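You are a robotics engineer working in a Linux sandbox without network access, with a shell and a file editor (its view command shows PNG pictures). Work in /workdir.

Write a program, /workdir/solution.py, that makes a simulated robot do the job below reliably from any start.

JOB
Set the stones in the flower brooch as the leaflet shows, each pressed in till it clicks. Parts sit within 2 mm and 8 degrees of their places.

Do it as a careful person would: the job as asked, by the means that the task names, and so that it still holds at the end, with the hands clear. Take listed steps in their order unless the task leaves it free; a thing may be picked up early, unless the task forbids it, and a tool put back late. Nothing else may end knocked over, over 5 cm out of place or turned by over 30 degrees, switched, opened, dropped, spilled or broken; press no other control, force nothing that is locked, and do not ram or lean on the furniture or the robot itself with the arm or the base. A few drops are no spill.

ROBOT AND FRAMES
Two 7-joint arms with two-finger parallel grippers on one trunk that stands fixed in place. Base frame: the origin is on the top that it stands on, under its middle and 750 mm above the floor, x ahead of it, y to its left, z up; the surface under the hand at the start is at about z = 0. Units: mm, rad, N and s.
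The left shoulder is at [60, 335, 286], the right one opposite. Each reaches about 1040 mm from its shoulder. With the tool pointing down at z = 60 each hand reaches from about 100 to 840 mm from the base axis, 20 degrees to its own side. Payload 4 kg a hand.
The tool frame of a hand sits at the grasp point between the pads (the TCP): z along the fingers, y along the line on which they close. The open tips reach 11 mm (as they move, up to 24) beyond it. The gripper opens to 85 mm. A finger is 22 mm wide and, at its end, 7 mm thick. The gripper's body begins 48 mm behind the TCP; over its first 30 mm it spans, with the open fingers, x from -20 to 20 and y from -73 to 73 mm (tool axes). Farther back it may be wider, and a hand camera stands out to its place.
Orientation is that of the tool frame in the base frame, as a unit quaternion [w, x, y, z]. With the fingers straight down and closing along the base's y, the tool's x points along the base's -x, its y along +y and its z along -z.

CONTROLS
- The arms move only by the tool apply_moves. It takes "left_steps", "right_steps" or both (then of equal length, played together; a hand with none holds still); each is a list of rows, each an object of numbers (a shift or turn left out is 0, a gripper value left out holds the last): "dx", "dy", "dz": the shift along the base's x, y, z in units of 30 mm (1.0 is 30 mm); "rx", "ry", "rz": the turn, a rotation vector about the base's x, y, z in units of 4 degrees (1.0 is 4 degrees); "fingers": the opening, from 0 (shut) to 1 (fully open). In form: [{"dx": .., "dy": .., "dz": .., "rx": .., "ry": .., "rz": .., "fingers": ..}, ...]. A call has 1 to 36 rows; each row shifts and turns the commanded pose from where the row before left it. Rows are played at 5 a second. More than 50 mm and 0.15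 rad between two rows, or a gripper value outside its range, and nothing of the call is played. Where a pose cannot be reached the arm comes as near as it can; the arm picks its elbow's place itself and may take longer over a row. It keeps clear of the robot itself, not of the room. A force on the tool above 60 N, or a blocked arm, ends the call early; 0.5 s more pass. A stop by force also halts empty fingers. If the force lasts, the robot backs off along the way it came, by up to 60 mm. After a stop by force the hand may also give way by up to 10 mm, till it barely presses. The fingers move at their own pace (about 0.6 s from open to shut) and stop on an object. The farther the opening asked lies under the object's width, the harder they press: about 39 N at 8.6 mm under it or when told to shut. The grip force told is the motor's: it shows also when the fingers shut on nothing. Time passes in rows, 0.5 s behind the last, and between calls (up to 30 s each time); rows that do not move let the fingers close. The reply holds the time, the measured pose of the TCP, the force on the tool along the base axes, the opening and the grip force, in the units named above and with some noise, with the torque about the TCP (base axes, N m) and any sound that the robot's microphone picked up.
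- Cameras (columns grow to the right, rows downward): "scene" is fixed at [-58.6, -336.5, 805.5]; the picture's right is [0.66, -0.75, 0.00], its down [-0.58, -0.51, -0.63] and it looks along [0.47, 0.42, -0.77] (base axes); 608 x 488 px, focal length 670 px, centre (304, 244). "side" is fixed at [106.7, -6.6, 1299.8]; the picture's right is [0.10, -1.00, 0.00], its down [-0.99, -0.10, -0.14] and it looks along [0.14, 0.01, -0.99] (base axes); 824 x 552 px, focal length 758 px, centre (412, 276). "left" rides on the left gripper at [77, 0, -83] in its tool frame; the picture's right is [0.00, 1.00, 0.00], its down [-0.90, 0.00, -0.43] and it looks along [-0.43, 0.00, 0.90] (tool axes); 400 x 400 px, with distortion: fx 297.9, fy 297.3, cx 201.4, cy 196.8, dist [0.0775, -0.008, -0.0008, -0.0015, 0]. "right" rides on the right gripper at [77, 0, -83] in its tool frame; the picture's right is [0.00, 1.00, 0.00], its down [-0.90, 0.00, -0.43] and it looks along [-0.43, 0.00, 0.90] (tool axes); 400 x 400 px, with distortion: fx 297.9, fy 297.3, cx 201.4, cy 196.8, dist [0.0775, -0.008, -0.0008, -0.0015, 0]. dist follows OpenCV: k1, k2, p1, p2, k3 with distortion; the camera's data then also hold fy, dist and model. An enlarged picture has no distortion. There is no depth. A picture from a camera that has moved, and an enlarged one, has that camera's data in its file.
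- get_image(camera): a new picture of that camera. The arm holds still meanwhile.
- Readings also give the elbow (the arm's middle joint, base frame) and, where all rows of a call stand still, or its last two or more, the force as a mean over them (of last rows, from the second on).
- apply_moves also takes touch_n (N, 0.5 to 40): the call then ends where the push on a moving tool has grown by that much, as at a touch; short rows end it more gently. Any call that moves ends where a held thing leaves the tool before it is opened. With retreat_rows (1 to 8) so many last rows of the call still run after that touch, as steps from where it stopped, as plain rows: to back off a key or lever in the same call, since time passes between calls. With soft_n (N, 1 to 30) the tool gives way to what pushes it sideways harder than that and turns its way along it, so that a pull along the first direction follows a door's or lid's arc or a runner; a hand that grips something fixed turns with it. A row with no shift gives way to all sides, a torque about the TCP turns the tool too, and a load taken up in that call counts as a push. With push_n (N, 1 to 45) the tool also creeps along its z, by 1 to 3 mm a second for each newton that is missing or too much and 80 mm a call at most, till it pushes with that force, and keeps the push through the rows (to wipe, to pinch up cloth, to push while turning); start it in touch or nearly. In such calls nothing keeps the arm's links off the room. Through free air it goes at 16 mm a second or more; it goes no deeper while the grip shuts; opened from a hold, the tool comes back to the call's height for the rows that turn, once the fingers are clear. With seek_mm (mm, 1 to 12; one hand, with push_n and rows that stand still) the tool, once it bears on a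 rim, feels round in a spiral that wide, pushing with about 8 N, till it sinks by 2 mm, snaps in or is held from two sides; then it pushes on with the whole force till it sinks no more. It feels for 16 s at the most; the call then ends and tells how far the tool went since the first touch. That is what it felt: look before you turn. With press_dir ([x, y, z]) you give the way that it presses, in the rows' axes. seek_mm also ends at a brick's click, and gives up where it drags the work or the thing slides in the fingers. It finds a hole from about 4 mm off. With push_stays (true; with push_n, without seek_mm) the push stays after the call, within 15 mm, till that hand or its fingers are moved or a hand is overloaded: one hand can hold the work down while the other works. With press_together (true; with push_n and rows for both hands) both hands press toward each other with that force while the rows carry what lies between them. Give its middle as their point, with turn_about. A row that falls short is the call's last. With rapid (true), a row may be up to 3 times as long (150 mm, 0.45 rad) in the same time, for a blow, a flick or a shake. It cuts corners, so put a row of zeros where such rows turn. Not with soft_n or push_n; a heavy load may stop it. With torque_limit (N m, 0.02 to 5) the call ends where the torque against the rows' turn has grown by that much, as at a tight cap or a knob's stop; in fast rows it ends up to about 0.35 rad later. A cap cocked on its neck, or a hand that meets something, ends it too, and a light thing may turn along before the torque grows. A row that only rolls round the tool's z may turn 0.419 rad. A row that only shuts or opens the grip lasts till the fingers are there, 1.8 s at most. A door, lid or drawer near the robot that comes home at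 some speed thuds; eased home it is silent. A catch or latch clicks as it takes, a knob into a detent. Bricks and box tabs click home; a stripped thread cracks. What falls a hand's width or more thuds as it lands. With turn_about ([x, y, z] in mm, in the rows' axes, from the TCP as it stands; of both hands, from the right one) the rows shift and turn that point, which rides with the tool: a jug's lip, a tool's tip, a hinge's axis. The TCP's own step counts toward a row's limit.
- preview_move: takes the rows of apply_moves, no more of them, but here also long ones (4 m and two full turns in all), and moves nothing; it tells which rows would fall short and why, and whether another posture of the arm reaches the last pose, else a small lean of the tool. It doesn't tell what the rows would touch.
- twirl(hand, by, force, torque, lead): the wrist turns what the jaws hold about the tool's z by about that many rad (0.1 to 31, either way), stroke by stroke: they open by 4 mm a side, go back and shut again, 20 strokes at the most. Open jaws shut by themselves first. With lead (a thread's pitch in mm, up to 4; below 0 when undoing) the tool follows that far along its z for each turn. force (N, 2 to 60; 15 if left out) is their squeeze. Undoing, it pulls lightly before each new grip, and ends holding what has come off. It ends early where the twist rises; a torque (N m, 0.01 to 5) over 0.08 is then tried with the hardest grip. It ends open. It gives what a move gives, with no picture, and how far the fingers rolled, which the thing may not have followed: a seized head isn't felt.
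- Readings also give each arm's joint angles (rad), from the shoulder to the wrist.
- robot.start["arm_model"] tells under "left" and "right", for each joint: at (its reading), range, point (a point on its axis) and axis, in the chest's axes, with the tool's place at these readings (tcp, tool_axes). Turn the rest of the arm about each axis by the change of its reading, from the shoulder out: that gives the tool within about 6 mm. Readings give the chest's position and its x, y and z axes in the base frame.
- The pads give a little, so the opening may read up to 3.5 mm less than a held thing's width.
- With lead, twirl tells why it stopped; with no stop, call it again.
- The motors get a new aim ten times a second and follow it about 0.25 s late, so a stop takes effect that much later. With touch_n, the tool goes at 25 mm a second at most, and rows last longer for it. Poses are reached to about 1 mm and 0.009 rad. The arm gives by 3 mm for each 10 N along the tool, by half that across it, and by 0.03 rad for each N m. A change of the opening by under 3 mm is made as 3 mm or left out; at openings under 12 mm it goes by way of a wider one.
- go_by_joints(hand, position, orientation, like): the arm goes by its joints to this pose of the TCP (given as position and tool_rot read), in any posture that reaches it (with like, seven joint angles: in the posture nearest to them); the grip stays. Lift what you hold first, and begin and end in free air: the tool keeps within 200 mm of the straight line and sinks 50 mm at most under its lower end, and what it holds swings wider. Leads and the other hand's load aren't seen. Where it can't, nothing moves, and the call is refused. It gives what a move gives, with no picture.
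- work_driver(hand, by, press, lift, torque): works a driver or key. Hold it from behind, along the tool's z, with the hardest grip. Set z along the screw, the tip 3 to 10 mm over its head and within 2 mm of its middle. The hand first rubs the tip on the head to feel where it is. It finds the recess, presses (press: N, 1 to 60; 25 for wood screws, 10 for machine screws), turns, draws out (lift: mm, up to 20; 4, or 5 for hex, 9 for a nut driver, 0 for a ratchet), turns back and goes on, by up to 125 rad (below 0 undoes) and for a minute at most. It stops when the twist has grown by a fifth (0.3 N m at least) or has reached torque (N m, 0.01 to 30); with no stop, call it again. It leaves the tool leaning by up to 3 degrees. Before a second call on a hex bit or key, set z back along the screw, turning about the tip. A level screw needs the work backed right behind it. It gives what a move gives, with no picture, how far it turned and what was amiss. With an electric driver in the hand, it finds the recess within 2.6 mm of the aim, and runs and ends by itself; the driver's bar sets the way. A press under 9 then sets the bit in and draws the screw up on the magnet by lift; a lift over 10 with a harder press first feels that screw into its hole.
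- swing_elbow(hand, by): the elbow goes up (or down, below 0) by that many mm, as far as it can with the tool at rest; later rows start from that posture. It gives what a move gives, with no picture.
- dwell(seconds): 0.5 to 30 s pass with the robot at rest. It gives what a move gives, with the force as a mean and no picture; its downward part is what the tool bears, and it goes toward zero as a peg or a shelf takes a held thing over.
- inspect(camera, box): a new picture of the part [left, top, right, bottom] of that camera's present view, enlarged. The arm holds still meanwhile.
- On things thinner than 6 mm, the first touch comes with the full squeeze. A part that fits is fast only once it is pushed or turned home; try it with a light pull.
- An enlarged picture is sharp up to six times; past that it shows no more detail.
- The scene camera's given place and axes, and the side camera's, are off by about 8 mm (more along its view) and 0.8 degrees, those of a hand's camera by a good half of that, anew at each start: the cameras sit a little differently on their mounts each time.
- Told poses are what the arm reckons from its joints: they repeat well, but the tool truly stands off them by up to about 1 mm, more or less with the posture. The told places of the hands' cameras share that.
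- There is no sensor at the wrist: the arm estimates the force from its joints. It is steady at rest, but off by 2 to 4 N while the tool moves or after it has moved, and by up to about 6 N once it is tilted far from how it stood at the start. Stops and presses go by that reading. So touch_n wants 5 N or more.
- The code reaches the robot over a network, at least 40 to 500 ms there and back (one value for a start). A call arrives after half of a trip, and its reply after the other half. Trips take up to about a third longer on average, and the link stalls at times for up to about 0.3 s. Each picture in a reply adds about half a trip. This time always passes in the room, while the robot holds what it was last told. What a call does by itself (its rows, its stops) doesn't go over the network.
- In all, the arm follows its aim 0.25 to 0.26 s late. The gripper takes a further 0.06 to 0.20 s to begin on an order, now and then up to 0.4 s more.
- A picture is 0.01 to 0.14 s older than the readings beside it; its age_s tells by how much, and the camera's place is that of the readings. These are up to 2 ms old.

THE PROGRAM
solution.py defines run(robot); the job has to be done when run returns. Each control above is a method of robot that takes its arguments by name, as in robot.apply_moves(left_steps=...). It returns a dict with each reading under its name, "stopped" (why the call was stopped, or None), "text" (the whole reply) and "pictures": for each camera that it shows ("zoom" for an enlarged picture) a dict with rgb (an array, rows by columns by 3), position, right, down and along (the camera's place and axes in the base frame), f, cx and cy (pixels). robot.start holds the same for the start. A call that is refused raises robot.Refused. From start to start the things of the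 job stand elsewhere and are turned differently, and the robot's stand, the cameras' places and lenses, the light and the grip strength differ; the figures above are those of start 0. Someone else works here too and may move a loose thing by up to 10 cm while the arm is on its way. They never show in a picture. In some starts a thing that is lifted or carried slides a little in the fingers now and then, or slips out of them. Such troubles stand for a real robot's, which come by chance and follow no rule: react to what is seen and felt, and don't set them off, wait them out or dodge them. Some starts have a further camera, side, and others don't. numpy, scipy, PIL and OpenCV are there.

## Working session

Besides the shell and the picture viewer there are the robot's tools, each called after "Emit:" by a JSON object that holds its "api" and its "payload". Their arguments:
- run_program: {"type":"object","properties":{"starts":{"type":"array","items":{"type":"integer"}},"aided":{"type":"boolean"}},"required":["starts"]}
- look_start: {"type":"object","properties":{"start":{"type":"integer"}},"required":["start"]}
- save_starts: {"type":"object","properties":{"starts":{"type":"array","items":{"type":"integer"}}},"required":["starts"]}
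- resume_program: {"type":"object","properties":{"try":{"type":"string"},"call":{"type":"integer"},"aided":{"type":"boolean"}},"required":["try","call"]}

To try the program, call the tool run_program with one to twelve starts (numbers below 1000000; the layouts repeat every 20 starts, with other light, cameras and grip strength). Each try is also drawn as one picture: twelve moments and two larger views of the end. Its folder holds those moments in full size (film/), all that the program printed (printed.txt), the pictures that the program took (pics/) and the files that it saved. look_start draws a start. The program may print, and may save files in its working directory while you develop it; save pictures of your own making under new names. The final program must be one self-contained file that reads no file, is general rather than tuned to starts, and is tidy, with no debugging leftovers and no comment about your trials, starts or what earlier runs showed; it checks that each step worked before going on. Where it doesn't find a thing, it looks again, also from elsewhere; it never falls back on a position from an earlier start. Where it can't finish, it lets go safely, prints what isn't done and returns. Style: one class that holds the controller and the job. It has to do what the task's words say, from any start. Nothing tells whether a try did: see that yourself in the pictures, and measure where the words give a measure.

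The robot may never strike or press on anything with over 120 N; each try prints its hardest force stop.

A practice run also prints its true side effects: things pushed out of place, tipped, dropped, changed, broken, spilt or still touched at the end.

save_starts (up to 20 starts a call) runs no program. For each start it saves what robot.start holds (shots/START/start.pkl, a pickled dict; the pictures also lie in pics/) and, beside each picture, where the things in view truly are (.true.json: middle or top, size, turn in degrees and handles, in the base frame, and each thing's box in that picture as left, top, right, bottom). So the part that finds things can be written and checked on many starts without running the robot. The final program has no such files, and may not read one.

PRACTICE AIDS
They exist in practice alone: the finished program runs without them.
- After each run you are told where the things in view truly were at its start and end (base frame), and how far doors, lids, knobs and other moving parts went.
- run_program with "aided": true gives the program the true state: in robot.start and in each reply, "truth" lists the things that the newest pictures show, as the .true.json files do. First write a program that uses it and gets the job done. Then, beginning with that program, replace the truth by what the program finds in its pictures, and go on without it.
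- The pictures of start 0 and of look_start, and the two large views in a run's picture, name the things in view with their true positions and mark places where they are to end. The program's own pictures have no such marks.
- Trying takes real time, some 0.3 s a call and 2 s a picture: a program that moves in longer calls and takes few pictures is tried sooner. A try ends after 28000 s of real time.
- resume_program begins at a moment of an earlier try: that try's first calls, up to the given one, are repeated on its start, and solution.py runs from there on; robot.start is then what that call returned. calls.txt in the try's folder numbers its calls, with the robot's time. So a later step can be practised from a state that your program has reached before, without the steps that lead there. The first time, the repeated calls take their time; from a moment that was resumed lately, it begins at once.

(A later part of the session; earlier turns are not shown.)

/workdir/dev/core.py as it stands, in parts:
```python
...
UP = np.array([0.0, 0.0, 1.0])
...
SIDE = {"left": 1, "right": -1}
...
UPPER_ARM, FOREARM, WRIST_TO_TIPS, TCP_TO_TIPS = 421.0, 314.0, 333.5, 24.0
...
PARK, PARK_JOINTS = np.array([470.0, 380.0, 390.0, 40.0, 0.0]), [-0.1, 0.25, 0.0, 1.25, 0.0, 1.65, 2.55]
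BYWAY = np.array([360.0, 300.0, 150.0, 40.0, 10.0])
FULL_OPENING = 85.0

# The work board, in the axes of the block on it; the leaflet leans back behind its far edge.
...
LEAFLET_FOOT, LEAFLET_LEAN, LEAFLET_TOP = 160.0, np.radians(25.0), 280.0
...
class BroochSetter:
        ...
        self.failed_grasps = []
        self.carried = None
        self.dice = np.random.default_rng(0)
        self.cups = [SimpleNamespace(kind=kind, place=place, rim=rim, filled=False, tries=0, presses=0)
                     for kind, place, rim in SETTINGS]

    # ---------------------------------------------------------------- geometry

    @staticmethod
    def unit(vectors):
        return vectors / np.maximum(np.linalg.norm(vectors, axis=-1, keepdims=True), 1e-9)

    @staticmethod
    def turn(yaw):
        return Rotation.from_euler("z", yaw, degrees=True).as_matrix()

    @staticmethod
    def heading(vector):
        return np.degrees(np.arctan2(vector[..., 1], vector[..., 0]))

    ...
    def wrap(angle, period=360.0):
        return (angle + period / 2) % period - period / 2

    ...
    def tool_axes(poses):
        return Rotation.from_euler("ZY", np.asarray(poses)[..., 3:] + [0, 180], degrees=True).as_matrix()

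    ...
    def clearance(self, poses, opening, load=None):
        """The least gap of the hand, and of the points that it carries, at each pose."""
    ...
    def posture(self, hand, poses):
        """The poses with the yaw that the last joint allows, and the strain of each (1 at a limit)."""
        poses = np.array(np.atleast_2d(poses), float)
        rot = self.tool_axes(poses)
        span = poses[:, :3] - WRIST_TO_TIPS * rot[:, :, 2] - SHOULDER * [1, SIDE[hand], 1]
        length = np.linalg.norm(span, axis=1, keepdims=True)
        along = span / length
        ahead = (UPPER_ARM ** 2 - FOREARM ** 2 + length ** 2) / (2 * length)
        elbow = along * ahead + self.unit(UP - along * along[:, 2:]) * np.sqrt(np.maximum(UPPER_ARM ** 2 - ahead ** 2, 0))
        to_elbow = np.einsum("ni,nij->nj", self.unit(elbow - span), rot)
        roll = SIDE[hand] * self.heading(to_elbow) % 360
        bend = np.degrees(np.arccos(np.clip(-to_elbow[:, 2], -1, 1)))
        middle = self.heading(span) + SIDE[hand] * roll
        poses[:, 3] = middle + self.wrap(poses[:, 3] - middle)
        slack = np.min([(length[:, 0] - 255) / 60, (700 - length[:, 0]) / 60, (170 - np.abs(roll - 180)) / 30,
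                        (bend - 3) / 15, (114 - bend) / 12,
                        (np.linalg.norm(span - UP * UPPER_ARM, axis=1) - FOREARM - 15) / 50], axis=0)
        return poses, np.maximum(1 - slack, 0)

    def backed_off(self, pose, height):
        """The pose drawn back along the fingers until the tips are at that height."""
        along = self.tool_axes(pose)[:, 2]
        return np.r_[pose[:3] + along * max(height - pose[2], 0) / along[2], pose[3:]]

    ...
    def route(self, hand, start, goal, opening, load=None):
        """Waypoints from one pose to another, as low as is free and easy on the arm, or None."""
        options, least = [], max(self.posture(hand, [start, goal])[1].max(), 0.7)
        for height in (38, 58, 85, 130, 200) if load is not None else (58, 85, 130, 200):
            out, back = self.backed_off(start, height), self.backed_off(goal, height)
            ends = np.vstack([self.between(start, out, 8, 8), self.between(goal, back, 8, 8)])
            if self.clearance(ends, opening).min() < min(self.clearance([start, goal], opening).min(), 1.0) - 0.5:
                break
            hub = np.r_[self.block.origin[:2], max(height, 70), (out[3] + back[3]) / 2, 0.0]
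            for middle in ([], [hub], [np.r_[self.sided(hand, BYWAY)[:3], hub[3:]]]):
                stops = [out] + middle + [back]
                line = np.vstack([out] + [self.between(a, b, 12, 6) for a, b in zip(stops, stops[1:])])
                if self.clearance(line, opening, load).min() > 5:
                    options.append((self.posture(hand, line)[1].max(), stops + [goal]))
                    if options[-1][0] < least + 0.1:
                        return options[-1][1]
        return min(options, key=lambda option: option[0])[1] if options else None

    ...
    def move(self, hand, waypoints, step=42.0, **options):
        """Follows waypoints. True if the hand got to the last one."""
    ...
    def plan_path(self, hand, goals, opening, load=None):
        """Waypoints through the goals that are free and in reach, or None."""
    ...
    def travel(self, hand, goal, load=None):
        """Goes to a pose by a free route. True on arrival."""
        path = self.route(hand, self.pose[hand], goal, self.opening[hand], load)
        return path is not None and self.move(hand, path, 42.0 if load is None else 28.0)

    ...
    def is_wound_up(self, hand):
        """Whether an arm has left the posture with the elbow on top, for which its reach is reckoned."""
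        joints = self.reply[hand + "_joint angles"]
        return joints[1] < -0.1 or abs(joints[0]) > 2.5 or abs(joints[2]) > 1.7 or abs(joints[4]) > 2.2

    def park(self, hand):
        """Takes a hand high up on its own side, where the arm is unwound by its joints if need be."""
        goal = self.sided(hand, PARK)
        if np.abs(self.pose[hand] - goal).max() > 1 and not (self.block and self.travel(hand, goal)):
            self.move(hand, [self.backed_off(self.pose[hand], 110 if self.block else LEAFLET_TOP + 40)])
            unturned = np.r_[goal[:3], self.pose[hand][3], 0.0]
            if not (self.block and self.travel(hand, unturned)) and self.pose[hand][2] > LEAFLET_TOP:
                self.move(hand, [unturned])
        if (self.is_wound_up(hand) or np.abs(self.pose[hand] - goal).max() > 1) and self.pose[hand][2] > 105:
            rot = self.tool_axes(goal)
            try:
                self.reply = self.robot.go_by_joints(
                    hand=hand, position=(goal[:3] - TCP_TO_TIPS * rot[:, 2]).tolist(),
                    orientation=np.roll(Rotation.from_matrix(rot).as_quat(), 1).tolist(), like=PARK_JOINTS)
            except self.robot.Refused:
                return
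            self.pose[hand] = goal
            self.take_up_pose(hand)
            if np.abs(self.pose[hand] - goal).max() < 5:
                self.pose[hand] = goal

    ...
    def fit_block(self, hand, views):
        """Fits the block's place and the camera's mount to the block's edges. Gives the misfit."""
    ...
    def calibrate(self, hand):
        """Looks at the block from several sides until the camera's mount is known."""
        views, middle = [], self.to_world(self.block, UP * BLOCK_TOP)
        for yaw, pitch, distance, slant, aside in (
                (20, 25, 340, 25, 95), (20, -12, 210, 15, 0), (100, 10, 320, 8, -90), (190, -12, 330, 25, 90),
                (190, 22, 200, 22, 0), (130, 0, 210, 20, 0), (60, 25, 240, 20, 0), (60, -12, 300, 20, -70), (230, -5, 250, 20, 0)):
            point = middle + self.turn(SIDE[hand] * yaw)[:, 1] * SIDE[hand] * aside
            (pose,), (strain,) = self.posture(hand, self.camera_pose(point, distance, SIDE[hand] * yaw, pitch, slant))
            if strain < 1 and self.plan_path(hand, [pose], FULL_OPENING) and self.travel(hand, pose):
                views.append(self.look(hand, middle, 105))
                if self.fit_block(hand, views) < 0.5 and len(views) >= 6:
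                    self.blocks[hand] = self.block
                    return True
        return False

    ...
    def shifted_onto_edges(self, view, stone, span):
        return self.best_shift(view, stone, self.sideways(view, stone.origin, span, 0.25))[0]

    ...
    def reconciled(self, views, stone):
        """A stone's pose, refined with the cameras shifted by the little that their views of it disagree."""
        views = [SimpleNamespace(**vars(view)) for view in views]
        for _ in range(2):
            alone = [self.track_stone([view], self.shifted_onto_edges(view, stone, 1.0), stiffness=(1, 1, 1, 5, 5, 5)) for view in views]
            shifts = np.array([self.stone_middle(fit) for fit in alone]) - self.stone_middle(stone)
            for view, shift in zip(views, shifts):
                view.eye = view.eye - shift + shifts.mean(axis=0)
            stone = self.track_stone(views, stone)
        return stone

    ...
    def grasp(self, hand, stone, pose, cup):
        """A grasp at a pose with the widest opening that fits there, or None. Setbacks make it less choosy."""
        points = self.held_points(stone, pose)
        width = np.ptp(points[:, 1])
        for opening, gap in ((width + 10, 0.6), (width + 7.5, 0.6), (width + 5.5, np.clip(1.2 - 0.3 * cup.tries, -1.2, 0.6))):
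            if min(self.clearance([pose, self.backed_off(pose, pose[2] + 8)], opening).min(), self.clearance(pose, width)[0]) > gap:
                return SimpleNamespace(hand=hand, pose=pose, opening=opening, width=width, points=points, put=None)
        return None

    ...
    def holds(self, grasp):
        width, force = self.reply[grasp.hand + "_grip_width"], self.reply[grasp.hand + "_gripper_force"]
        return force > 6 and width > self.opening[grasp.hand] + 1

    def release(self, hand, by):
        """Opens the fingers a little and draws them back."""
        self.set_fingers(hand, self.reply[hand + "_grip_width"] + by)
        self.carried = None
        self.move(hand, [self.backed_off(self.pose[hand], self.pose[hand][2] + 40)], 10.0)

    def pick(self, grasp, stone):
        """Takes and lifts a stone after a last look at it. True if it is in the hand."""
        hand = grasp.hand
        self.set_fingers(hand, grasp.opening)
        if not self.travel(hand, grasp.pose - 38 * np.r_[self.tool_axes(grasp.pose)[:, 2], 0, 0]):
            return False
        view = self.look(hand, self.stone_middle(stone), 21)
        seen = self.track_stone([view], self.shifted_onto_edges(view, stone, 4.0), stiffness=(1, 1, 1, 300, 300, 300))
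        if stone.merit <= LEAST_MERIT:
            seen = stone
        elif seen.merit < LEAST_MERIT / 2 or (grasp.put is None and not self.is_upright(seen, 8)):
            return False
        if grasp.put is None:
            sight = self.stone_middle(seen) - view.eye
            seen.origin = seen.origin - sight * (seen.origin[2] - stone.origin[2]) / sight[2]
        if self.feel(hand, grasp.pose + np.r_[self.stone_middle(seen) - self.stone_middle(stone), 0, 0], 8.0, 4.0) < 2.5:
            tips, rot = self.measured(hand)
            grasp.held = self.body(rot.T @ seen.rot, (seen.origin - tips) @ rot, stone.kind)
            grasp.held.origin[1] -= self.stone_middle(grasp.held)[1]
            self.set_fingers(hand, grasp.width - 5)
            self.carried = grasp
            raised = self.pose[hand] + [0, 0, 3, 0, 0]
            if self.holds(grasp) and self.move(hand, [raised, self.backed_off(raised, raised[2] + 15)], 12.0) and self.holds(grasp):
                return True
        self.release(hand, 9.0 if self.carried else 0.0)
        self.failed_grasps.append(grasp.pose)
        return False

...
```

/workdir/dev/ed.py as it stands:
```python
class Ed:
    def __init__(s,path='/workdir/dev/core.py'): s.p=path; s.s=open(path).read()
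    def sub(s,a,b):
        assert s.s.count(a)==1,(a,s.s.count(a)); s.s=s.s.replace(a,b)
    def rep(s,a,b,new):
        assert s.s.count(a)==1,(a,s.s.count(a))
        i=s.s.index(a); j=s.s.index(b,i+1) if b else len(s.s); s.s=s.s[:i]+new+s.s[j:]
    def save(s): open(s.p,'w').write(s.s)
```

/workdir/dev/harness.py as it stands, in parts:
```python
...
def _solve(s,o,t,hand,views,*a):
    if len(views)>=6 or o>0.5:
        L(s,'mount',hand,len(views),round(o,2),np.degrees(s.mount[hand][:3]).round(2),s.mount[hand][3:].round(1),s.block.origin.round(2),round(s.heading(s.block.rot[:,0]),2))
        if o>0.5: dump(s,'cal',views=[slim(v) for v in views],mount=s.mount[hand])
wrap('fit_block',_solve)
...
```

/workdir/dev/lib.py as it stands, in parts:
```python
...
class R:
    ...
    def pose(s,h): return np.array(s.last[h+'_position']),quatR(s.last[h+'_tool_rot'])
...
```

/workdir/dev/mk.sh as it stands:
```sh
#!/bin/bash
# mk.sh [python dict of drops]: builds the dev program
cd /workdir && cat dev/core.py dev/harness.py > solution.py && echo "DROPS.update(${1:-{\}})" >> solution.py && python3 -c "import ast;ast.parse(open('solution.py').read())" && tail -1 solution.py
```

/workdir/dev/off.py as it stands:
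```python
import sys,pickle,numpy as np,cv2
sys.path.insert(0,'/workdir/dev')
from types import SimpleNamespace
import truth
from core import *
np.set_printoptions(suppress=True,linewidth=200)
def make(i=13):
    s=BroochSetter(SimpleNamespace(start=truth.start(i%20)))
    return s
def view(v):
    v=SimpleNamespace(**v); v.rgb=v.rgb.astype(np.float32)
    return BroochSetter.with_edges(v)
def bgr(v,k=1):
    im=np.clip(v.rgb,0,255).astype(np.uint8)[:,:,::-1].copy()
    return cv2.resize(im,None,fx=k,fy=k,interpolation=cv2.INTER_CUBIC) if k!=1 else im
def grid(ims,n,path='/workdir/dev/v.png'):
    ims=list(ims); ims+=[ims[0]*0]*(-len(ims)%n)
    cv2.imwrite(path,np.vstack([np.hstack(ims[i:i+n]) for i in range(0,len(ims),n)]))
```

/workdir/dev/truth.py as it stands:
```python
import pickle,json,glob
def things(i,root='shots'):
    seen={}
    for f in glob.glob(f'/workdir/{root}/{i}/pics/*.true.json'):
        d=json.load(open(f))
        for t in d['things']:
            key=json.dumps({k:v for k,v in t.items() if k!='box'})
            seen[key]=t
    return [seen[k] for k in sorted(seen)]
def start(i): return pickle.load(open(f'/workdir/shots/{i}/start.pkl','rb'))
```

```bash
cd /workdir/dev && python3 - <<'E'
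from ed import Ed
e=Ed()
# calibration views
e.sub('''                (20, 25, 340, 25, 95), (20, -12, 210, 15, 0), (100, 10, 320, 8, -90), (190, -12, 330, 25, 90),
                (190, 22, 200, 22, 0), (130, 0, 210, 20, 0), (60, 25, 240, 20, 0), (60, -12, 300, 20, -70), (230, -5, 250, 20, 0)):''',
'''                (20, 20, 320, 25, 90), (20, 20, 320, 25, -90), (20, -12, 210, 18, 0), (110, 0, 210, 20, 0),
                (190, -8, 320, 25, 90), (190, -8, 320, 25, -90), (190, 22, 200, 22, 0), (150, 0, 300, 20, 0),
                (60, 25, 240, 20, 0), (60, -12, 300, 20, 0), (230, -5, 250, 20, 0)):''')
e.sub("if self.fit_block(hand, views) < 0.5 and len(views) >= 6:","if self.fit_block(hand, views) < 1.0 and len(views) >= 7:")
e.sub("self.shifted_onto_edges(view, stone, 1.0)","self.shifted_onto_edges(view, stone, 1.5)")
# wrist singularity
e.rep('''        elbow = along * ahead + self.unit(''','''    def backed_off(''','''        upward = self.unit(UP - along * along[:, 2:])
        forearm = self.unit(span - along * ahead - upward * np.sqrt(np.maximum(UPPER_ARM ** 2 - ahead ** 2, 0)))
        in_tool = np.einsum("ni,nij->nj", -forearm, rot)
        roll = SIDE[hand] * self.heading(in_tool) % 360
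        bend = np.degrees(np.arccos(np.clip(-in_tool[:, 2], -1, 1)))
        inward = np.degrees(np.arcsin((np.cross(forearm, np.cross(along, upward)) * rot[:, :, 2]).sum(axis=1).clip(-1, 1)))
        middle = self.heading(span) + SIDE[hand] * roll
        poses[:, 3] = middle + self.wrap(poses[:, 3] - middle)
        slack = np.min([(length[:, 0] - 255) / 60, (700 - length[:, 0]) / 60, (170 - np.abs(roll - 180)) / 30,
                        (bend - 3) / 15, (114 - bend) / 12, np.maximum(inward / 15, 0.03),
                        (np.linalg.norm(span - UP * UPPER_ARM, axis=1) - FOREARM - 15) / 50], axis=0)
        return poses, np.maximum(1 - slack, 0)

''')
e.rep('''    def backed_off(''','''    @staticmethod
    def between(''','''    def backed_off(self, pose, way):
        """The pose drawn back along the fingers."""
        return pose - way * np.r_[self.tool_axes(pose)[:, 2], 0, 0]

    def raised(self, pose, height, opening):
        """The pose with the tips at least that high: lifted straight up, or drawn back if that is freer."""
        def room(end):
            gaps = self.clearance(self.between(pose, end, 8, 8), opening)
            return 10 * min(gaps.min(), 0) + min(gaps[-1], 15)

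        rise = max(height - pose[2], 0)
        ends = [self.backed_off(pose, rise / np.cos(np.radians(pose[4]))), pose + [0, 0, rise, 0, 0]]
        return max(ends, key=room) if self.block and abs(pose[4]) > 1 else ends[1]

''')
e.sub("out, back = self.backed_off(start, height), self.backed_off(goal, height)","out, back = self.raised(start, height, opening), self.raised(goal, height, opening)")
e.rep('''        if np.abs(self.pose[hand] - goal).max() > 1 and not (self.block and self.travel(hand, goal)):''','''        if (self.is_wound_up(hand) or''','''        if np.abs(self.pose[hand] - goal).max() > 1:
            path = self.block and self.plan_path(hand, [goal], self.opening[hand])
            if not (path and self.move(hand, path)):
                clear = self.raised(self.pose[hand], 110, self.opening[hand])
                if self.move(hand, [clear, np.r_[clear[:2], max(clear[2], LEAFLET_TOP + 50), clear[3:]]]):
                    self.move(hand, [np.r_[goal[:3], clear[3], 0.0]])
''')
e.sub('''            if min(self.clearance([pose, self.backed_off(pose, pose[2] + 8)], opening).min(), self.clearance(pose, width)[0]) > gap:''',
'''            if min(self.clearance(approach, opening).min(), self.clearance(pose, width)[0]) > gap:''')
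e.sub('''        width = np.ptp(points[:, 1])
''','''        width, approach = np.ptp(points[:, 1]), [self.backed_off(pose, way) for way in (0, 10, 22, STAND_OFF)]
''')
e.sub("self.move(hand, [self.backed_off(self.pose[hand], self.pose[hand][2] + 40)], 10.0)","self.move(hand, [self.raised(self.pose[hand], self.pose[hand][2] + 40, self.opening[hand])], 10.0)")
e.sub("self.travel(hand, grasp.pose - 38 * np.r_[self.tool_axes(grasp.pose)[:, 2], 0, 0])","self.travel(hand, self.backed_off(grasp.pose, STAND_OFF))")
e.sub('''            raised = self.pose[hand] + [0, 0, 3, 0, 0]
            if self.holds(grasp) and self.move(hand, [raised, self.backed_off(raised, raised[2] + 15)], 12.0) and self.holds(grasp):''',
'''            lifted = self.pose[hand] + [0, 0, 3, 0, 0]
            if self.holds(grasp) and self.move(hand, [lifted, self.backed_off(lifted, 18)], 12.0) and self.holds(grasp):''')
e.sub("FULL_OPENING = 85.0\n","FULL_OPENING, STAND_OFF = 85.0, 38.0\n")
e.sub('''"""Opens the fingers a little and draws them back."""''','''"""Opens the fingers a little and takes them away."""''')
e.save()
E
grep -n "backed_off" core.py; cat t_plan.py
```

```text
238:    def backed_off(self, pose, way):
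249:        ends = [self.backed_off(pose, rise / np.cos(np.radians(pose[4]))), pose + [0, 0, rise, 0, 0]]
924:        width, approach = np.ptp(points[:, 1]), [self.backed_off(pose, way) for way in (0, 10, 22, STAND_OFF)]
1062:        if not self.travel(hand, self.backed_off(grasp.pose, STAND_OFF)):
1080:            if self.holds(grasp) and self.move(hand, [lifted, self.backed_off(lifted, 18)], 12.0) and self.holds(grasp):
from off import *
import time,itertools
# offline: is there a viewpoint and a grasp for every stone of every layout?
for i in map(int,sys.argv[1:]):
    T=truth.things(i); s=make(i); s.can_follow=lambda *a: True; s.use=lambda h: None; s.hand='right'
    for h in SIDE: s.pose[h]=s.sided(h,PARK)
    b=[t for t in T if 'work board' in t['name']][0]['centre']; l=[t for t in T if 'leaflet' in t['name']][0]
    s.block=s.body(np.eye(3),[b[0]-10.5,b[1],0]); s.frame=s.body(np.eye(3),s.to_world(s.block,NEST))
    way=s.turn(l['yaw']+90)[:,0]; s.leaflet=SimpleNamespace(way=way,foot=(np.array(l['centre'])-s.block.origin)@way-96.5-1)
    S=[t for t in T if 'stone' in t['name']]; out=[]
    for t in S:
        kind={'p':'purple','c':'amber','l':'green'}[t['name'][0]]
        s.loose=[s.spot('pink',np.array(o['centre'],float),0) for o in S if o is not t]
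        cup=s.cups[{'purple':4,'amber':6,'green':7}[kind]]
        for c in s.cups: c.filled=False
        for c in s.cups[:{'purple':4,'amber':6,'green':7}[kind]]: c.filled=True
        rot=Rotation.from_euler('ZX',[t['yaw'],t['tilt']],degrees=True).as_matrix()
        st=s.body(rot,np.array(t['centre'])-rot[:,2]*6.25,kind); st.merit,st.crown=60,.7; st=s.settled(st)
        vp=''.join(h[0] if any(s.plan_path(h,p,60.) for p in itertools.islice(s.viewpoints(h,np.array(t['centre'],float)),10)) else '-' for h in s.hands_for(st.origin))
        t0=time.time(); g=s.plan_grasp(st,cup)
        if g is None or g.put is not None or '-' in vp[:1]:
            out.append(f"{kind}{t['centre']} T{t['tilt']} vp {vp} "+('NONE' if g is None else f"{g.hand} {(g.pose-np.r_[t['centre'],0,0]).round().astype(int)} open+{g.opening-g.width:.1f} "+('set' if g.put is None else f"put {g.put.round().astype(int)} cost {g.cost:.1f}"))+f' {time.time()-t0:.0f}s')
    print(i,len(S),*out,sep='\n    ')
```

```bash
cd /workdir/dev && python3 - <<'E'
from ed import Ed
e=Ed()
e.sub('''                if self.move(hand, [clear, np.r_[clear[:2], max(clear[2], LEAFLET_TOP + 50), clear[3:]]]):
''','''                self.move(hand, [clear, np.r_[clear[:2], max(clear[2], LEAFLET_TOP + 50), clear[3], 0.0]])
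                if self.pose[hand][2] > LEAFLET_TOP:
''')
e.save()
E
(OMP_NUM_THREADS=1 python3 t_plan.py 0 1 2 3 4 5 6 7 8 9 > p1.txt 2>&1 & OMP_NUM_THREADS=1 python3 t_plan.py 10 11 12 13 14 15 16 17 18 19 > p2.txt 2>&1; wait); cat p1.txt p2.txt; cat ../runs/015_start6/calls.txt | sed -n '130,142p'
```

```text
0
    8
    green[124.0, -10.0, 6.0] T0 vp lr right [-6 -2 -3 16 10] open+10.0 put [260  55  15   0  10] cost 3.2 1s
    purple[439.0, -156.0, 6.0] T0 vp rl right [ 6  0 -4 -3  0] open+10.0 put [ 340 -155   14  -15    0] cost 3.3 2s
1
    8
    purple[270.0, 324.0, 6.0] T180 vp rl right [ -4   4   4 -43  52] open+7.5 put [220 190  19   0 -38] cost 10.8 1s
2
    8
    purple[458.0, 117.0, 6.0] T180 vp lr right [   5   -3    4 -209   52] open+10.0 put [ 220  155   19 -195  -38] cost 10.4 1s
3
    8
4
    8
    green[15.0, -104.0, 6.0] T0 vp lr left [ 0  0 -4 74  0] open+10.0 put [210 -55  14 105   0] cost 1.7 1s
    purple[286.0, 349.0, 6.0] T0 vp rl right [  8   6  -1  36 -20] open+10.0 put [250 255  17  30 -20] cost 4.0 0s
5
    8
6
    8
7
    8
8
    8
    green[108.0, -84.0, 6.0] T0 vp lr left [  1  -6  -4 104   0] open+10.0 put [ 220 -205   14  105    0] cost 2.4 1s
9
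    8
    purple[453.0, 105.0, 6.0] T180 vp lr right [  0   0   1   0 -30] open+10.0 put [220 155  21   0  52] cost 11.9 2s
    purple[457.0, 140.0, 7.0] T167 vp lr right [  3   0   3  -8 -45] open+10.0 put [220 155  21 -15  52] cost 14.4 3s
10
    8
11
    8
12
    8
13
    8
    green[157.0, -148.0, 8.0] T90 vp lr right [  -9   -1    1 -174  -45] open+10.0 put [ 220  155   18 -180   30] cost 8.4 2s
    purple[436.0, -86.0, 9.0] T90 vp rl right [  8   0  -2   0 -10] open+10.0 put [220 190  21 -15  52] cost 6.8 3s
14
    8
    purple[240.0, -230.0, 6.0] T180 vp lr right [  -5   -4    4 -142  -45] open+10.0 put [ 260  155   20 -195   45] cost 10.9 1s
15
    8
    purple[407.0, 227.0, 6.0] T180 vp lr right [   6    0    4 -183   52] open+10.0 put [ 340   90   19 -225  -38] cost 10.4 1s
16
    8
17
    8
    purple[93.0, 2.0, 8.0] T136 vp rl right [  -2   -5    1 -107  -45] open+10.0 put [ 290  125   21 -195   52] cost 6.3 2s
18
    8
    green[91.0, -2.0, 18.0] T0 vp rl right [  -9   -3    1 -160  -30] open+10.0 put [ 120 -105   19 -165  -30] cost 4.3 1s
    purple[87.0, 46.0, 18.0] T0 vp rl right [   0    0   -2 -106  -10] open+10.0 put [ 120  105   16 -105  -10] cost 3.4 2s
19
    8
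130 187.7 s preview_move
131 189.1 s apply_moves
132 192.0 s apply_moves
133 192.1 s inspect
134 194.7 s apply_moves
135 196.1 s apply_moves
136 197.7 s apply_moves
137 202.3 s apply_moves
138 205.8 s apply_moves
139 207.0 s apply_moves
140 208.9 s apply_moves
141 209.2 s preview_move
142 211.8 s apply_moves
```

```bash
cd /workdir && cat > solution.py <<'E'
import numpy as np
def run(robot):
    def show(tag):
        o=robot.inspect(camera='right',box=[130,190,270,330])
        print(tag,[(t['centre'],t.get('yaw'),t.get('tilt')) for t in o['truth'] if 'stone' in t['name']],o['right_position'],o['right_grip_width'],o['right_force'])
    show('held')
    o=robot.apply_moves(right_steps=[{'dz':-0.05}]*15,touch_n=6); print(o['stopped'])
    show('down')
    robot.apply_moves(right_steps=[{'fingers':26/85},{}]); show('open')
    robot.dwell(seconds=1); show('wait')
    robot.apply_moves(right_steps=[{'dz':0.33}]*4); show('up')
E
sed -n '/^\[133\]/,/^\[140\]/p' runs/015_start6/log.txt | cut -c1-200
```

```text
[133]    pre shift [-0.02  0.06 -0.26] pink mid [325.  -99.9  18.1] tilt 180 yaw -69 low 11.8 merit 71/0.89 | truth [[325.0, -100.0, 18.0], -39.0, 180]
[134]      feel 8.0 left 0.0 off [ 0.36 -0.5   0.19] z 20.4 [0.9, 1.0, 2.7]
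[136]   pick [ 3.14  0.   -8.68] 17.8 17.1
[138]      feel 6.0 left 4.4 off [ 0.14 -0.08  4.37] z 20.1 [-1.5, 2.7, 2.1]
[140] == try 1 pink True  t=209
```

Emit:
{"api": "resume_program", "payload": {"try": "015_start6", "call": 137, "aided": true}}

```text
start 6: the program crashed; ended at 202 s after 1 calls; force stops 0; side effects: brooch petal is still touched; picture: runs/016_start6/film.png
truly, at the start (base frame, mm): petal stone middle [304.0, 150.0, 18.0], turned 99.0 degrees; petal stone middle [181.0, -159.0, 18.0], turned -90.0 degrees; petal stone middle [443.0, -16.0, 6.0], turned 173.0 degrees; petal stone middle [326.0, -20.0, 18.0], turned 87.0 degrees; petal stone middle [320.0, -154.0, 18.0], turned -17.0 degrees; petal stone middle [334.0, 289.0, 18.0], turned 68.0 degrees; centre stone middle [411.0, 273.0, 18.0], turned -108.0 degrees; leaf stone middle [246.0, -98.0, 18.0], turned 125.0 degrees; brooch leaflet middle [565.0, 50.0, 133.0], turned -90.0 degrees; brooch frame middle [286.0, 50.0, 33.0], turned -90.0 degrees; brooch work board middle [300.0, 50.0, 17.0], turned -90.0 degrees; bead hank middle [593.0, 505.0, 17.0], turned 4.0 degrees; sample bead tub middle [590.0, 550.0, 23.0], turned -86.0 degrees
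truly, at the end (base frame, mm): petal stone middle [330.0, 67.0, 37.0], turned 92.0 degrees; petal stone middle [181.0, -159.0, 18.0], turned -90.0 degrees; petal stone middle [300.0, 156.0, 48.0], turned 51.0 degrees; petal stone middle [326.0, -20.0, 18.0], turned 87.0 degrees; petal stone middle [320.0, -154.0, 18.0], turned -17.0 degrees; petal stone middle [334.0, 289.0, 18.0], turned 68.0 degrees; centre stone middle [411.0, 273.0, 18.0], turned -108.0 degrees; leaf stone middle [246.0, -98.0, 18.0], turned 125.0 degrees; brooch frame middle [287.0, 52.0, 33.0], turned -88.0 degrees; brooch work board middle [300.0, 50.0, 17.0], turned -90.0 degrees; brooch leaflet middle [565.0, 50.0, 133.0], turned -90.0 degrees; bead hank middle [593.0, 505.0, 17.0], turned 4.0 degrees
Traceback (most recent call last):
  File "solution.py", line 6, in run
    show('held')
    ~~~~^^^^^^^^
  File "solution.py", line 5, in show
    print(tag,[(t['centre'],t.get('yaw'),t.get('tilt')) for t in o['truth'] if 'stone' in t['name']],o['right_position'],o['right_grip_width'],o['right_force'])
                                                                                                     ~^^^^^^^^^^^^^^^^^^
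KeyError: 'right_position'
```

```bash
cd /workdir && cat > solution.py <<'E'
import numpy as np
def run(robot):
    def show(tag,r=None):
        o=robot.inspect(camera='right',box=[130,190,270,330])
        print(tag,[(t['centre'],t.get('yaw'),t.get('tilt')) for t in o['truth'] if 'stone' in t['name']],r and (r['right_position'],r['right_grip_width'],r['right_force']))
    show('held')
    o=robot.apply_moves(right_steps=[{'dz':-0.05}]*15,touch_n=6); print(o['stopped'])
    show('down',o)
    show('open',robot.apply_moves(right_steps=[{'fingers':26/85},{}]))
    robot.dwell(seconds=1); show('wait')
    show('up',robot.apply_moves(right_steps=[{'dz':0.33}]*4))
E
```

```text
(no output)
```

Emit:
{"api": "resume_program", "payload": {"try": "015_start6", "call": 137, "aided": true}}

```text
start 6: the program ran to its end; ended at 211 s after 9 calls; force stops 0; side effects: none; picture: runs/017_start6/film.png
truly, at the start (base frame, mm): petal stone middle [304.0, 150.0, 18.0], turned 99.0 degrees; petal stone middle [181.0, -159.0, 18.0], turned -90.0 degrees; petal stone middle [443.0, -16.0, 6.0], turned 173.0 degrees; petal stone middle [326.0, -20.0, 18.0], turned 87.0 degrees; petal stone middle [320.0, -154.0, 18.0], turned -17.0 degrees; petal stone middle [334.0, 289.0, 18.0], turned 68.0 degrees; centre stone middle [411.0, 273.0, 18.0], turned -108.0 degrees; leaf stone middle [246.0, -98.0, 18.0], turned 125.0 degrees; brooch leaflet middle [565.0, 50.0, 133.0], turned -90.0 degrees; brooch frame middle [286.0, 50.0, 33.0], turned -90.0 degrees; brooch work board middle [300.0, 50.0, 17.0], turned -90.0 degrees; bead hank middle [593.0, 505.0, 17.0], turned 4.0 degrees; sample bead tub middle [590.0, 550.0, 23.0], turned -86.0 degrees
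truly, at the end (base frame, mm): petal stone middle [330.0, 67.0, 37.0], turned 92.0 degrees; petal stone middle [181.0, -159.0, 18.0], turned -90.0 degrees; petal stone middle [297.0, 159.0, 21.0], turned -39.0 degrees; petal stone middle [326.0, -20.0, 18.0], turned 87.0 degrees; petal stone middle [320.0, -154.0, 18.0], turned -17.0 degrees; petal stone middle [334.0, 289.0, 18.0], turned 68.0 degrees; centre stone middle [411.0, 273.0, 18.0], turned -108.0 degrees; leaf stone middle [246.0, -98.0, 18.0], turned 125.0 degrees; brooch frame middle [287.0, 52.0, 33.0], turned -88.0 degrees; brooch work board middle [300.0, 50.0, 17.0], turned -90.0 degrees; brooch leaflet middle [565.0, 50.0, 133.0], turned -90.0 degrees; bead hank middle [593.0, 505.0, 17.0], turned 4.0 degrees
held [([330.0, 67.0, 37.0], 92.0, 0), ([181.0, -159.0, 18.0], -90.0, 0), ([299.0, 157.0, 46.0], 43.0, 90), ([326.0, -20.0, 18.0], 87.0, 0), ([320.0, -154.0, 18.0], -17.0, 0), ([334.0, 289.0, 18.0], 68.0, 0), ([411.0, 273.0, 18.0], -108.0, 0), ([246.0, -98.0, 18.0], 125.0, 0)] None
stopped in row 15 (right hand): the force on the tool changed by as much as was asked; the commanded pose now lies on the row's line, as far along as the tool got
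down [([330.0, 67.0, 37.0], 92.0, 0), ([181.0, -159.0, 18.0], -90.0, 0), ([299.0, 157.0, 29.0], 39.0, 90), ([326.0, -20.0, 18.0], 87.0, 0), ([320.0, -154.0, 18.0], -17.0, 0), ([334.0, 289.0, 18.0], 68.0, 0), ([411.0, 273.0, 18.0], -108.0, 0), ([246.0, -98.0, 18.0], 125.0, 0)] ([312.9, 143.0, 37.1], 17.8, [-1.3, 2.8, 1.5])
open [([330.0, 67.0, 37.0], 92.0, 0), ([181.0, -159.0, 18.0], -90.0, 0), ([297.0, 159.0, 21.0], -39.0, 104), ([326.0, -20.0, 18.0], 87.0, 0), ([320.0, -154.0, 18.0], -17.0, 0), ([334.0, 289.0, 18.0], 68.0, 0), ([411.0, 273.0, 18.0], -108.0, 0), ([246.0, -98.0, 18.0], 125.0, 0)] ([312.9, 143.0, 37.0], 25.5, [-1.6, 3.2, 0.9])
wait [([330.0, 67.0, 37.0], 92.0, 0), ([181.0, -159.0, 18.0], -90.0, 0), ([297.0, 159.0, 21.0], -39.0, 104), ([326.0, -20.0, 18.0], 87.0, 0), ([320.0, -154.0, 18.0], -17.0, 0), ([334.0, 289.0, 18.0], 68.0, 0), ([411.0, 273.0, 18.0], -108.0, 0), ([246.0, -98.0, 18.0], 125.0, 0)] None
up [([330.0, 67.0, 37.0], 92.0, 0), ([181.0, -159.0, 18.0], -90.0, 0), ([297.0, 159.0, 21.0], -39.0, 104), ([326.0, -20.0, 18.0], 87.0, 0), ([320.0, -154.0, 18.0], -17.0, 0), ([334.0, 289.0, 18.0], 68.0, 0), ([411.0, 273.0, 18.0], -108.0, 0), ([246.0, -98.0, 18.0], 125.0, 0)] ([312.8, 142.7, 76.5], 25.5, [0.3, 5.1, -1.0])
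```

```bash
cd /workdir/dev && python3 - <<'E'
from ed import Ed
e=Ed()
e.sub("BYWAY = np.array([360.0, 300.0, 150.0, 40.0, 10.0])","BYWAY = np.array([360.0, 300.0])")
e.sub("[np.r_[self.sided(hand, BYWAY)[:3], hub[3:]]]","[np.r_[BYWAY * [1, SIDE[hand]], hub[2:]]]")
e.sub('''    @staticmethod
    def sided(hand, pose):
        return pose * [1, SIDE[hand], 1, SIDE[hand], 1]

''','')
e.sub("goal = self.sided(hand, PARK)","goal = PARK * [1, SIDE[hand], 1, SIDE[hand], 1]")
e.sub("[0, 0.8, 4, 9, 7, 6, 6.5, 10, 14, 13, 12]","[0, 0.8, 4, 9, 7, 6, 7.5, 10, 14, 13, 12]")
e.save()
E
echo 'BroochSetter.sided=staticmethod(lambda hand,pose: pose*[1,SIDE[hand],1,SIDE[hand],1])' >> off.py
sed -i 's/if len(views)>=6 or o>0.5/if len(views)>=7 or o>0.8/; s/if o>0.5: dump/if o>0.8: dump/' harness.py; grep -n "sided" core.py harness.py; ./mk.sh
```

```text
DROPS.update({})
```

Emit:
{"api": "run_program", "payload": {"starts": [15,7,106,101,109,110,104,118], "aided": true}}

```text
start 15: the program ran to its end; ended at 592 s after 371 calls; force stops 0; side effects: none; picture: runs/018_start15/film.png
truly, at the start (base frame, mm): petal stone middle [323.0, 174.0, 18.0], turned -21.0 degrees; petal stone middle [261.0, 134.0, 18.0], turned -82.0 degrees; petal stone middle [394.0, -219.0, 18.0], turned -78.0 degrees; petal stone middle [290.0, -172.0, 18.0], turned -37.0 degrees; petal stone middle [392.0, -29.0, 18.0], turned 28.0 degrees; petal stone middle [407.0, 227.0, 6.0], turned 42.0 degrees; centre stone middle [280.0, 27.0, 18.0], turned 106.0 degrees; leaf stone middle [204.0, -196.0, 18.0], turned 86.0 degrees; brooch leaflet middle [552.0, -99.0, 133.0], turned -89.0 degrees; brooch frame middle [286.0, -50.0, 33.0], turned -90.0 degrees; brooch work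 board middle [300.0, -50.0, 17.0], turned -90.0 degrees; spare tape roll middle [600.0, -570.0, 24.0], turned 90.0 degrees; bead hank middle [593.0, 405.0, 17.0], turned 4.0 degrees
truly, at the end (base frame, mm): petal stone middle [282.0, -35.0, 37.0], turned -1.0 degrees; petal stone middle [283.0, -64.0, 37.0], turned -90.0 degrees; petal stone middle [333.0, -34.0, 37.0], turned -90.0 degrees; petal stone middle [307.0, -20.0, 37.0], turned -51.0 degrees; petal stone middle [308.0, -78.0, 37.0], turned -31.0 degrees; petal stone middle [333.0, -63.0, 37.0], turned 61.0 degrees; centre stone middle [308.0, -49.0, 40.0], turned 90.0 degrees; leaf stone middle [250.0, -71.0, 37.0], turned 90.0 degrees; bead hank middle [593.0, 405.0, 17.0], turned 4.0 degrees; sample bead tub middle [590.0, 450.0, 23.0], turned -86.0 degrees; bead hank middle [587.0, 495.0, 17.0], turned 4.0 degrees; brooch leaflet middle [552.0, -99.0, 133.0], turned -89.0 degrees
filled 8 tries [2, 0, 0, 0, 0, 0, 0, 0]

start 7: the program ran to its end; ended at 567 s after 332 calls; force stops 0; side effects: none; picture: runs/018_start7/film.png
truly, at the start (base frame, mm): petal stone middle [344.0, -103.0, 18.0], turned 22.0 degrees; petal stone middle [148.0, 137.0, 18.0], turned -59.0 degrees; petal stone middle [301.0, -215.0, 18.0], turned -77.0 degrees; petal stone middle [349.0, -40.0, 18.0], turned -153.0 degrees; petal stone middle [360.0, -261.0, 18.0], turned 95.0 degrees; petal stone middle [286.0, 197.0, 18.0], turned -103.0 degrees; centre stone middle [338.0, 164.0, 18.0], turned 78.0 degrees; leaf stone middle [141.0, -246.0, 18.0], turned 8.0 degrees; brooch leaflet middle [520.0, -73.0, 133.0], turned -91.0 degrees; spare tape roll middle [550.0, -570.0, 24.0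], turned 90.0 degrees; brooch frame middle [236.0, -50.0, 33.0], turned -90.0 degrees; brooch work board middle [250.0, -50.0, 17.0], turned -90.0 degrees
truly, at the end (base frame, mm): petal stone middle [281.0, -38.0, 37.0], turned -2.0 degrees; petal stone middle [231.0, -37.0, 37.0], turned -61.0 degrees; petal stone middle [281.0, -67.0, 37.0], turned -151.0 degrees; petal stone middle [255.0, -81.0, 37.0], turned 89.0 degrees; petal stone middle [230.0, -66.0, 37.0], turned -121.0 degrees; centre stone middle [256.0, -52.0, 40.0], turned 88.0 degrees; leaf stone middle [197.0, -72.0, 37.0], turned -92.0 degrees; sample bead tub middle [540.0, 450.0, 23.0], turned -86.0 degrees; bead hank middle [537.0, 495.0, 17.0], turned 4.0 degrees; spare tape roll middle [550.0, -570.0, 24.0], turned 90.0 degrees
filled 8 tries [0, 0, 0, 1, 0, 1, 0, 0]

start 106: the program ran to its end; ended at 515 s after 313 calls; force stops 0; side effects: none; picture: runs/018_start106/film.png
truly, at the start (base frame, mm): petal stone middle [304.0, 150.0, 18.0], turned 99.0 degrees; petal stone middle [181.0, -159.0, 18.0], turned -90.0 degrees; petal stone middle [443.0, -16.0, 6.0], turned 173.0 degrees; petal stone middle [326.0, -20.0, 18.0], turned 87.0 degrees; petal stone middle [320.0, -154.0, 18.0], turned -17.0 degrees; petal stone middle [334.0, 289.0, 18.0], turned 68.0 degrees; centre stone middle [411.0, 273.0, 18.0], turned -108.0 degrees; leaf stone middle [246.0, -98.0, 18.0], turned 125.0 degrees; brooch leaflet middle [565.0, 50.0, 133.0], turned -90.0 degrees; brooch frame middle [286.0, 50.0, 33.0], turned -90.0 degrees; bead hank middle [593.0, 505.0, 17.0], turned 4.0 degrees; brooch work board middle [300.0, 50.0, 17.0], turned -90.0 degrees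; sample bead tub middle [590.0, 550.0, 23.0], turned -86.0 degrees; bead hank middle [587.0, 595.0, 17.0], turned 4.0 degrees
truly, at the end (base frame, mm): petal stone middle [332.0, 64.0, 37.0], turned 90.0 degrees; petal stone middle [282.0, 36.0, 37.0], turned -91.0 degrees; petal stone middle [282.0, 65.0, 37.0], turned -59.0 degrees; petal stone middle [307.0, 79.0, 37.0], turned -105.0 degrees; petal stone middle [307.0, 21.0, 37.0], turned -30.0 degrees; petal stone middle [332.0, 35.0, 37.0], turned 60.0 degrees; centre stone middle [307.0, 50.0, 40.0], turned -121.0 degrees; leaf stone middle [249.0, 29.0, 37.0], turned 89.0 degrees; spare tape roll middle [600.0, -470.0, 24.0], turned 90.0 degrees; bead hank middle [593.0, 505.0, 17.0], turned 4.0 degrees; pink t-shirt middle [275.0, -488.0, 26.0], its own corners (two of the hem, then the upper outer ends) [[220.0, -511.0, 6.0], [245.0, -464.0, 2.0], [284.0, -522.0, 1.0], [273.0, -342.0, 7.0]], the middle of its top edge [314.0, -450.0, 2.0], 20% lying open
filled 8 tries [0, 0, 0, 0, 0, 0, 0, 0]

start 101: the program ran to its end; ended at 570 s after 350 calls; force stops 0; side effects: none; picture: runs/018_start101/film.png
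truly, at the start (base frame, mm): petal stone middle [409.0, 207.0, 18.0], turned 76.0 degrees; petal stone middle [268.0, 124.0, 18.0], turned -70.0 degrees; petal stone middle [324.0, -170.0, 18.0], turned -21.0 degrees; petal stone middle [409.0, 21.0, 18.0], turned 137.0 degrees; petal stone middle [445.0, 30.0, 6.0], turned -92.0 degrees; petal stone middle [270.0, 324.0, 6.0], turned -43.0 degrees; centre stone middle [356.0, 132.0, 18.0], turned -75.0 degrees; leaf stone middle [241.0, -108.0, 18.0], turned 94.0 degrees; brooch leaflet middle [577.0, 17.0, 133.0], turned -89.0 degrees; brooch frame middle [286.0, 50.0, 33.0], turned -90.0 degrees; brooch work board middle [300.0, 50.0, 17.0], turned -90.0 degrees; bead hank middle [593.0, 505.0, 17.0], turned 4.0 degrees; sample bead tub middle [590.0, 550.0, 23.0], turned -86.0 degrees
truly, at the end (base frame, mm): petal stone middle [281.0, 66.0, 37.0], turned 91.0 degrees; petal stone middle [306.0, 81.0, 37.0], turned -59.0 degrees; petal stone middle [307.0, 23.0, 37.0], turned -30.0 degrees; petal stone middle [281.0, 37.0, 37.0], turned 121.0 degrees; petal stone middle [331.0, 67.0, 37.0], turned -16.0 degrees; petal stone middle [332.0, 38.0, 37.0], turned -180.0 degrees; centre stone middle [306.0, 52.0, 40.0], turned -105.0 degrees; leaf stone middle [249.0, 29.0, 37.0], turned 91.0 degrees; spare tape roll middle [600.0, -470.0, 24.0], turned 90.0 degrees; bead hank middle [593.0, 505.0, 17.0], turned 4.0 degrees; pink t-shirt middle [275.0, -488.0, 26.0], its own corners (two of the hem, then the upper outer ends) [[220.0, -511.0, 6.0], [246.0, -464.0, 2.0], [284.0, -521.0, 1.0], [274.0, -342.0, 7.0]], the middle of its top edge [315.0, -450.0, 2.0], 20% lying open
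filled 8 tries [1, 0, 0, 0, 0, 0, 0, 0]

start 109: the program ran to its end; ended at 696 s after 415 calls; force stops 0; side effects: none; picture: runs/018_start109/film.png
truly, at the start (base frame, mm): petal stone middle [453.0, 105.0, 6.0], turned -105.0 degrees; petal stone middle [272.0, -24.0, 18.0], turned -26.0 degrees; petal stone middle [344.0, -172.0, 18.0], turned 178.0 degrees; petal stone middle [457.0, 140.0, 7.0], turned 37.0 degrees; petal stone middle [397.0, -10.0, 18.0], turned 36.0 degrees; petal stone middle [302.0, 283.0, 18.0], turned 2.0 degrees; centre stone middle [291.0, 166.0, 18.0], turned 12.0 degrees; leaf stone middle [213.0, -96.0, 18.0], turned -47.0 degrees; brooch leaflet middle [561.0, -34.0, 133.0], turned -90.0 degrees; brooch frame middle [286.0, 50.0, 33.0], turned -90.0 degrees; brooch work board middle [300.0, 50.0, 17.0], turned -90.0 degrees; bead hank middle [593.0, 505.0, 17.0], turned 4.0 degrees; sample bead tub middle [590.0, 550.0, 23.0], turned -86.0 degrees
truly, at the end (base frame, mm): petal stone middle [280.0, 66.0, 37.0], turned -119.0 degrees; petal stone middle [304.0, 81.0, 37.0], turned 150.0 degrees; petal stone middle [306.0, 23.0, 37.0], turned -180.0 degrees; petal stone middle [280.0, 37.0, 37.0], turned 62.0 degrees; petal stone middle [330.0, 67.0, 37.0], turned 32.0 degrees; petal stone middle [331.0, 38.0, 37.0], turned 2.0 degrees; centre stone middle [305.0, 52.0, 40.0], turned 32.0 degrees; leaf stone middle [248.0, 29.0, 37.0], turned -89.0 degrees; spare tape roll middle [600.0, -470.0, 24.0], turned 90.0 degrees; bead hank middle [593.0, 505.0, 17.0], turned 4.0 degrees; pink t-shirt middle [275.0, -488.0, 26.0], its own corners (two of the hem, then the upper outer ends)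 [[220.0, -511.0, 6.0], [245.0, -464.0, 2.0], [284.0, -522.0, 1.0], [273.0, -342.0, 7.0]], the middle of its top edge [314.0, -450.0, 2.0], 20% lying open
filled 8 tries [0, 0, 0, 0, 0, 0, 0, 0]

start 110: the program ran to its end; ended at 583 s after 309 calls; force stops 0; side effects: none; picture: runs/018_start110/film.png
truly, at the start (base frame, mm): petal stone middle [350.0, -23.0, 18.0], turned -22.0 degrees; petal stone middle [250.0, -65.0, 18.0], turned -90.0 degrees; petal stone middle [386.0, 116.0, 18.0], turned 155.0 degrees; petal stone middle [425.0, 153.0, 18.0], turned -28.0 degrees; petal stone middle [312.0, -55.0, 18.0], turned 177.0 degrees; petal stone middle [188.0, 217.0, 18.0], turned -131.0 degrees; centre stone middle [278.0, 245.0, 18.0], turned 61.0 degrees; leaf stone middle [172.0, -141.0, 18.0], turned -109.0 degrees; brooch frame middle [286.0, 50.0, 33.0], turned -90.0 degrees; brooch leaflet middle [556.0, 80.0, 133.0], turned -89.0 degrees; brooch work board middle [300.0, 50.0, 17.0], turned -90.0 degrees; bead hank middle [593.0, 505.0, 17.0], turned 4.0 degrees; sample bead tub middle [590.0, 550.0, 23.0], turned -86.0 degrees
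truly, at the end (base frame, mm): petal stone middle [332.0, 66.0, 37.0], turned 61.0 degrees; petal stone middle [307.0, 80.0, 37.0], turned -89.0 degrees; petal stone middle [282.0, 65.0, 37.0], turned 151.0 degrees; petal stone middle [282.0, 36.0, 37.0], turned -29.0 degrees; petal stone middle [308.0, 22.0, 37.0], turned 180.0 degrees; petal stone middle [333.0, 37.0, 37.0], turned -149.0 degrees; centre stone middle [307.0, 51.0, 40.0], turned 61.0 degrees; leaf stone middle [250.0, 29.0, 37.0], turned -91.0 degrees; spare tape roll middle [600.0, -470.0, 24.0], turned 90.0 degrees; bead hank middle [593.0, 505.0, 17.0], turned 4.0 degrees; pink t-shirt middle [275.0, -488.0, 26.0], its own corners (two of the hem, then the upper outer ends) [[220.0, -511.0, 6.0], [245.0, -464.0, 2.0], [284.0, -522.0, 1.0], [273.0, -342.0, 7.0]], the middle of its top edge [314.0, -450.0, 2.0], 20% lying open
filled 8 tries [0, 1, 0, 0, 0, 0, 0, 0]

start 104: the program ran to its end; ended at 608 s after 360 calls; force stops 0; side effects: none; picture: runs/018_start104/film.png
truly, at the start (base frame, mm): petal stone middle [272.0, -121.0, 18.0], turned 97.0 degrees; petal stone middle [144.0, 201.0, 18.0], turned 155.0 degrees; petal stone middle [236.0, 134.0, 18.0], turned -18.0 degrees; petal stone middle [289.0, -26.0, 18.0], turned -91.0 degrees; petal stone middle [324.0, 249.0, 18.0], turned 92.0 degrees; petal stone middle [286.0, 349.0, 6.0], turned 51.0 degrees; centre stone middle [299.0, 127.0, 18.0], turned 74.0 degrees; leaf stone middle [15.0, -104.0, 6.0], turned 164.0 degrees; brooch frame middle [236.0, 50.0, 33.0], turned -90.0 degrees; brooch leaflet middle [515.0, 148.0, 133.0], turned -86.0 degrees; brooch work board middle [250.0, 50.0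, 17.0], turned -90.0 degrees; bead hank middle [543.0, 505.0, 17.0], turned 4.0 degrees; sample bead tub middle [540.0, 550.0, 23.0], turned -86.0 degrees
truly, at the end (base frame, mm): petal stone middle [230.0, 63.0, 37.0], turned 89.0 degrees; petal stone middle [279.0, 33.0, 37.0], turned 148.0 degrees; petal stone middle [280.0, 62.0, 37.0], turned -61.0 degrees; petal stone middle [255.0, 77.0, 37.0], turned -91.0 degrees; petal stone middle [254.0, 19.0, 37.0], turned 89.0 degrees; petal stone middle [229.0, 34.0, 37.0], turned 82.0 degrees; centre stone middle [254.0, 48.0, 40.0], turned 59.0 degrees; leaf stone middle [196.0, 28.0, 37.0], turned 88.0 degrees; brooch leaflet middle [515.0, 148.0, 133.0], turned -86.0 degrees; spare tape roll middle [550.0, -470.0, 24.0], turned 90.0 degrees; bead hank middle [543.0, 505.0, 17.0], turned 4.0 degrees; sample bead tub middle [540.0, 550.0, 23.0], turned -86.0 degrees
filled 8 tries [0, 0, 0, 0, 1, 0, 0, 0]

start 118: the program ran to its end; ended at 556 s after 353 calls; force stops 0; side effects: none; picture: runs/018_start118/film.png
truly, at the start (base frame, mm): petal stone middle [257.0, -165.0, 18.0], turned 136.0 degrees; petal stone middle [159.0, -170.0, 18.0], turned 46.0 degrees; petal stone middle [256.0, 80.0, 18.0], turned -13.0 degrees; petal stone middle [311.0, 201.0, 18.0], turned 33.0 degrees; petal stone middle [316.0, -165.0, 18.0], turned -169.0 degrees; petal stone middle [87.0, 46.0, 18.0], turned -31.0 degrees; centre stone middle [321.0, 126.0, 18.0], turned -50.0 degrees; leaf stone middle [91.0, -2.0, 18.0], turned 20.0 degrees; brooch leaflet middle [474.0, -19.0, 133.0], turned -87.0 degrees; brooch frame middle [186.0, 0.0, 33.0], turned -90.0 degrees; spare tape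 roll middle [500.0, -520.0, 24.0], turned 90.0 degrees; brooch work board middle [200.0, 0.0, 17.0], turned -90.0 degrees; bead hank middle [493.0, 455.0, 17.0], turned 4.0 degrees
truly, at the end (base frame, mm): petal stone middle [182.0, 15.0, 37.0], turned 119.0 degrees; petal stone middle [182.0, -14.0, 37.0], turned 61.0 degrees; petal stone middle [232.0, 15.0, 37.0], turned -60.0 degrees; petal stone middle [233.0, -14.0, 37.0], turned 31.0 degrees; petal stone middle [208.0, -28.0, 37.0], turned -150.0 degrees; petal stone middle [207.0, 30.0, 37.0], turned -28.0 degrees; centre stone middle [207.0, 1.0, 40.0], turned -60.0 degrees; leaf stone middle [150.0, -21.0, 37.0], turned -91.0 degrees; bead hank middle [493.0, 455.0, 17.0], turned 4.0 degrees; spare tape roll middle [500.0, -520.0, 24.0], turned 90.0 degrees; sample bead tub middle [490.0, 500.0, 23.0], turned -86.0 degrees; bead hank middle [487.0, 545.0, 17.0], turned 4.0 degrees
filled 8 tries [0, 0, 0, 0, 0, 0, 0, 0]
```

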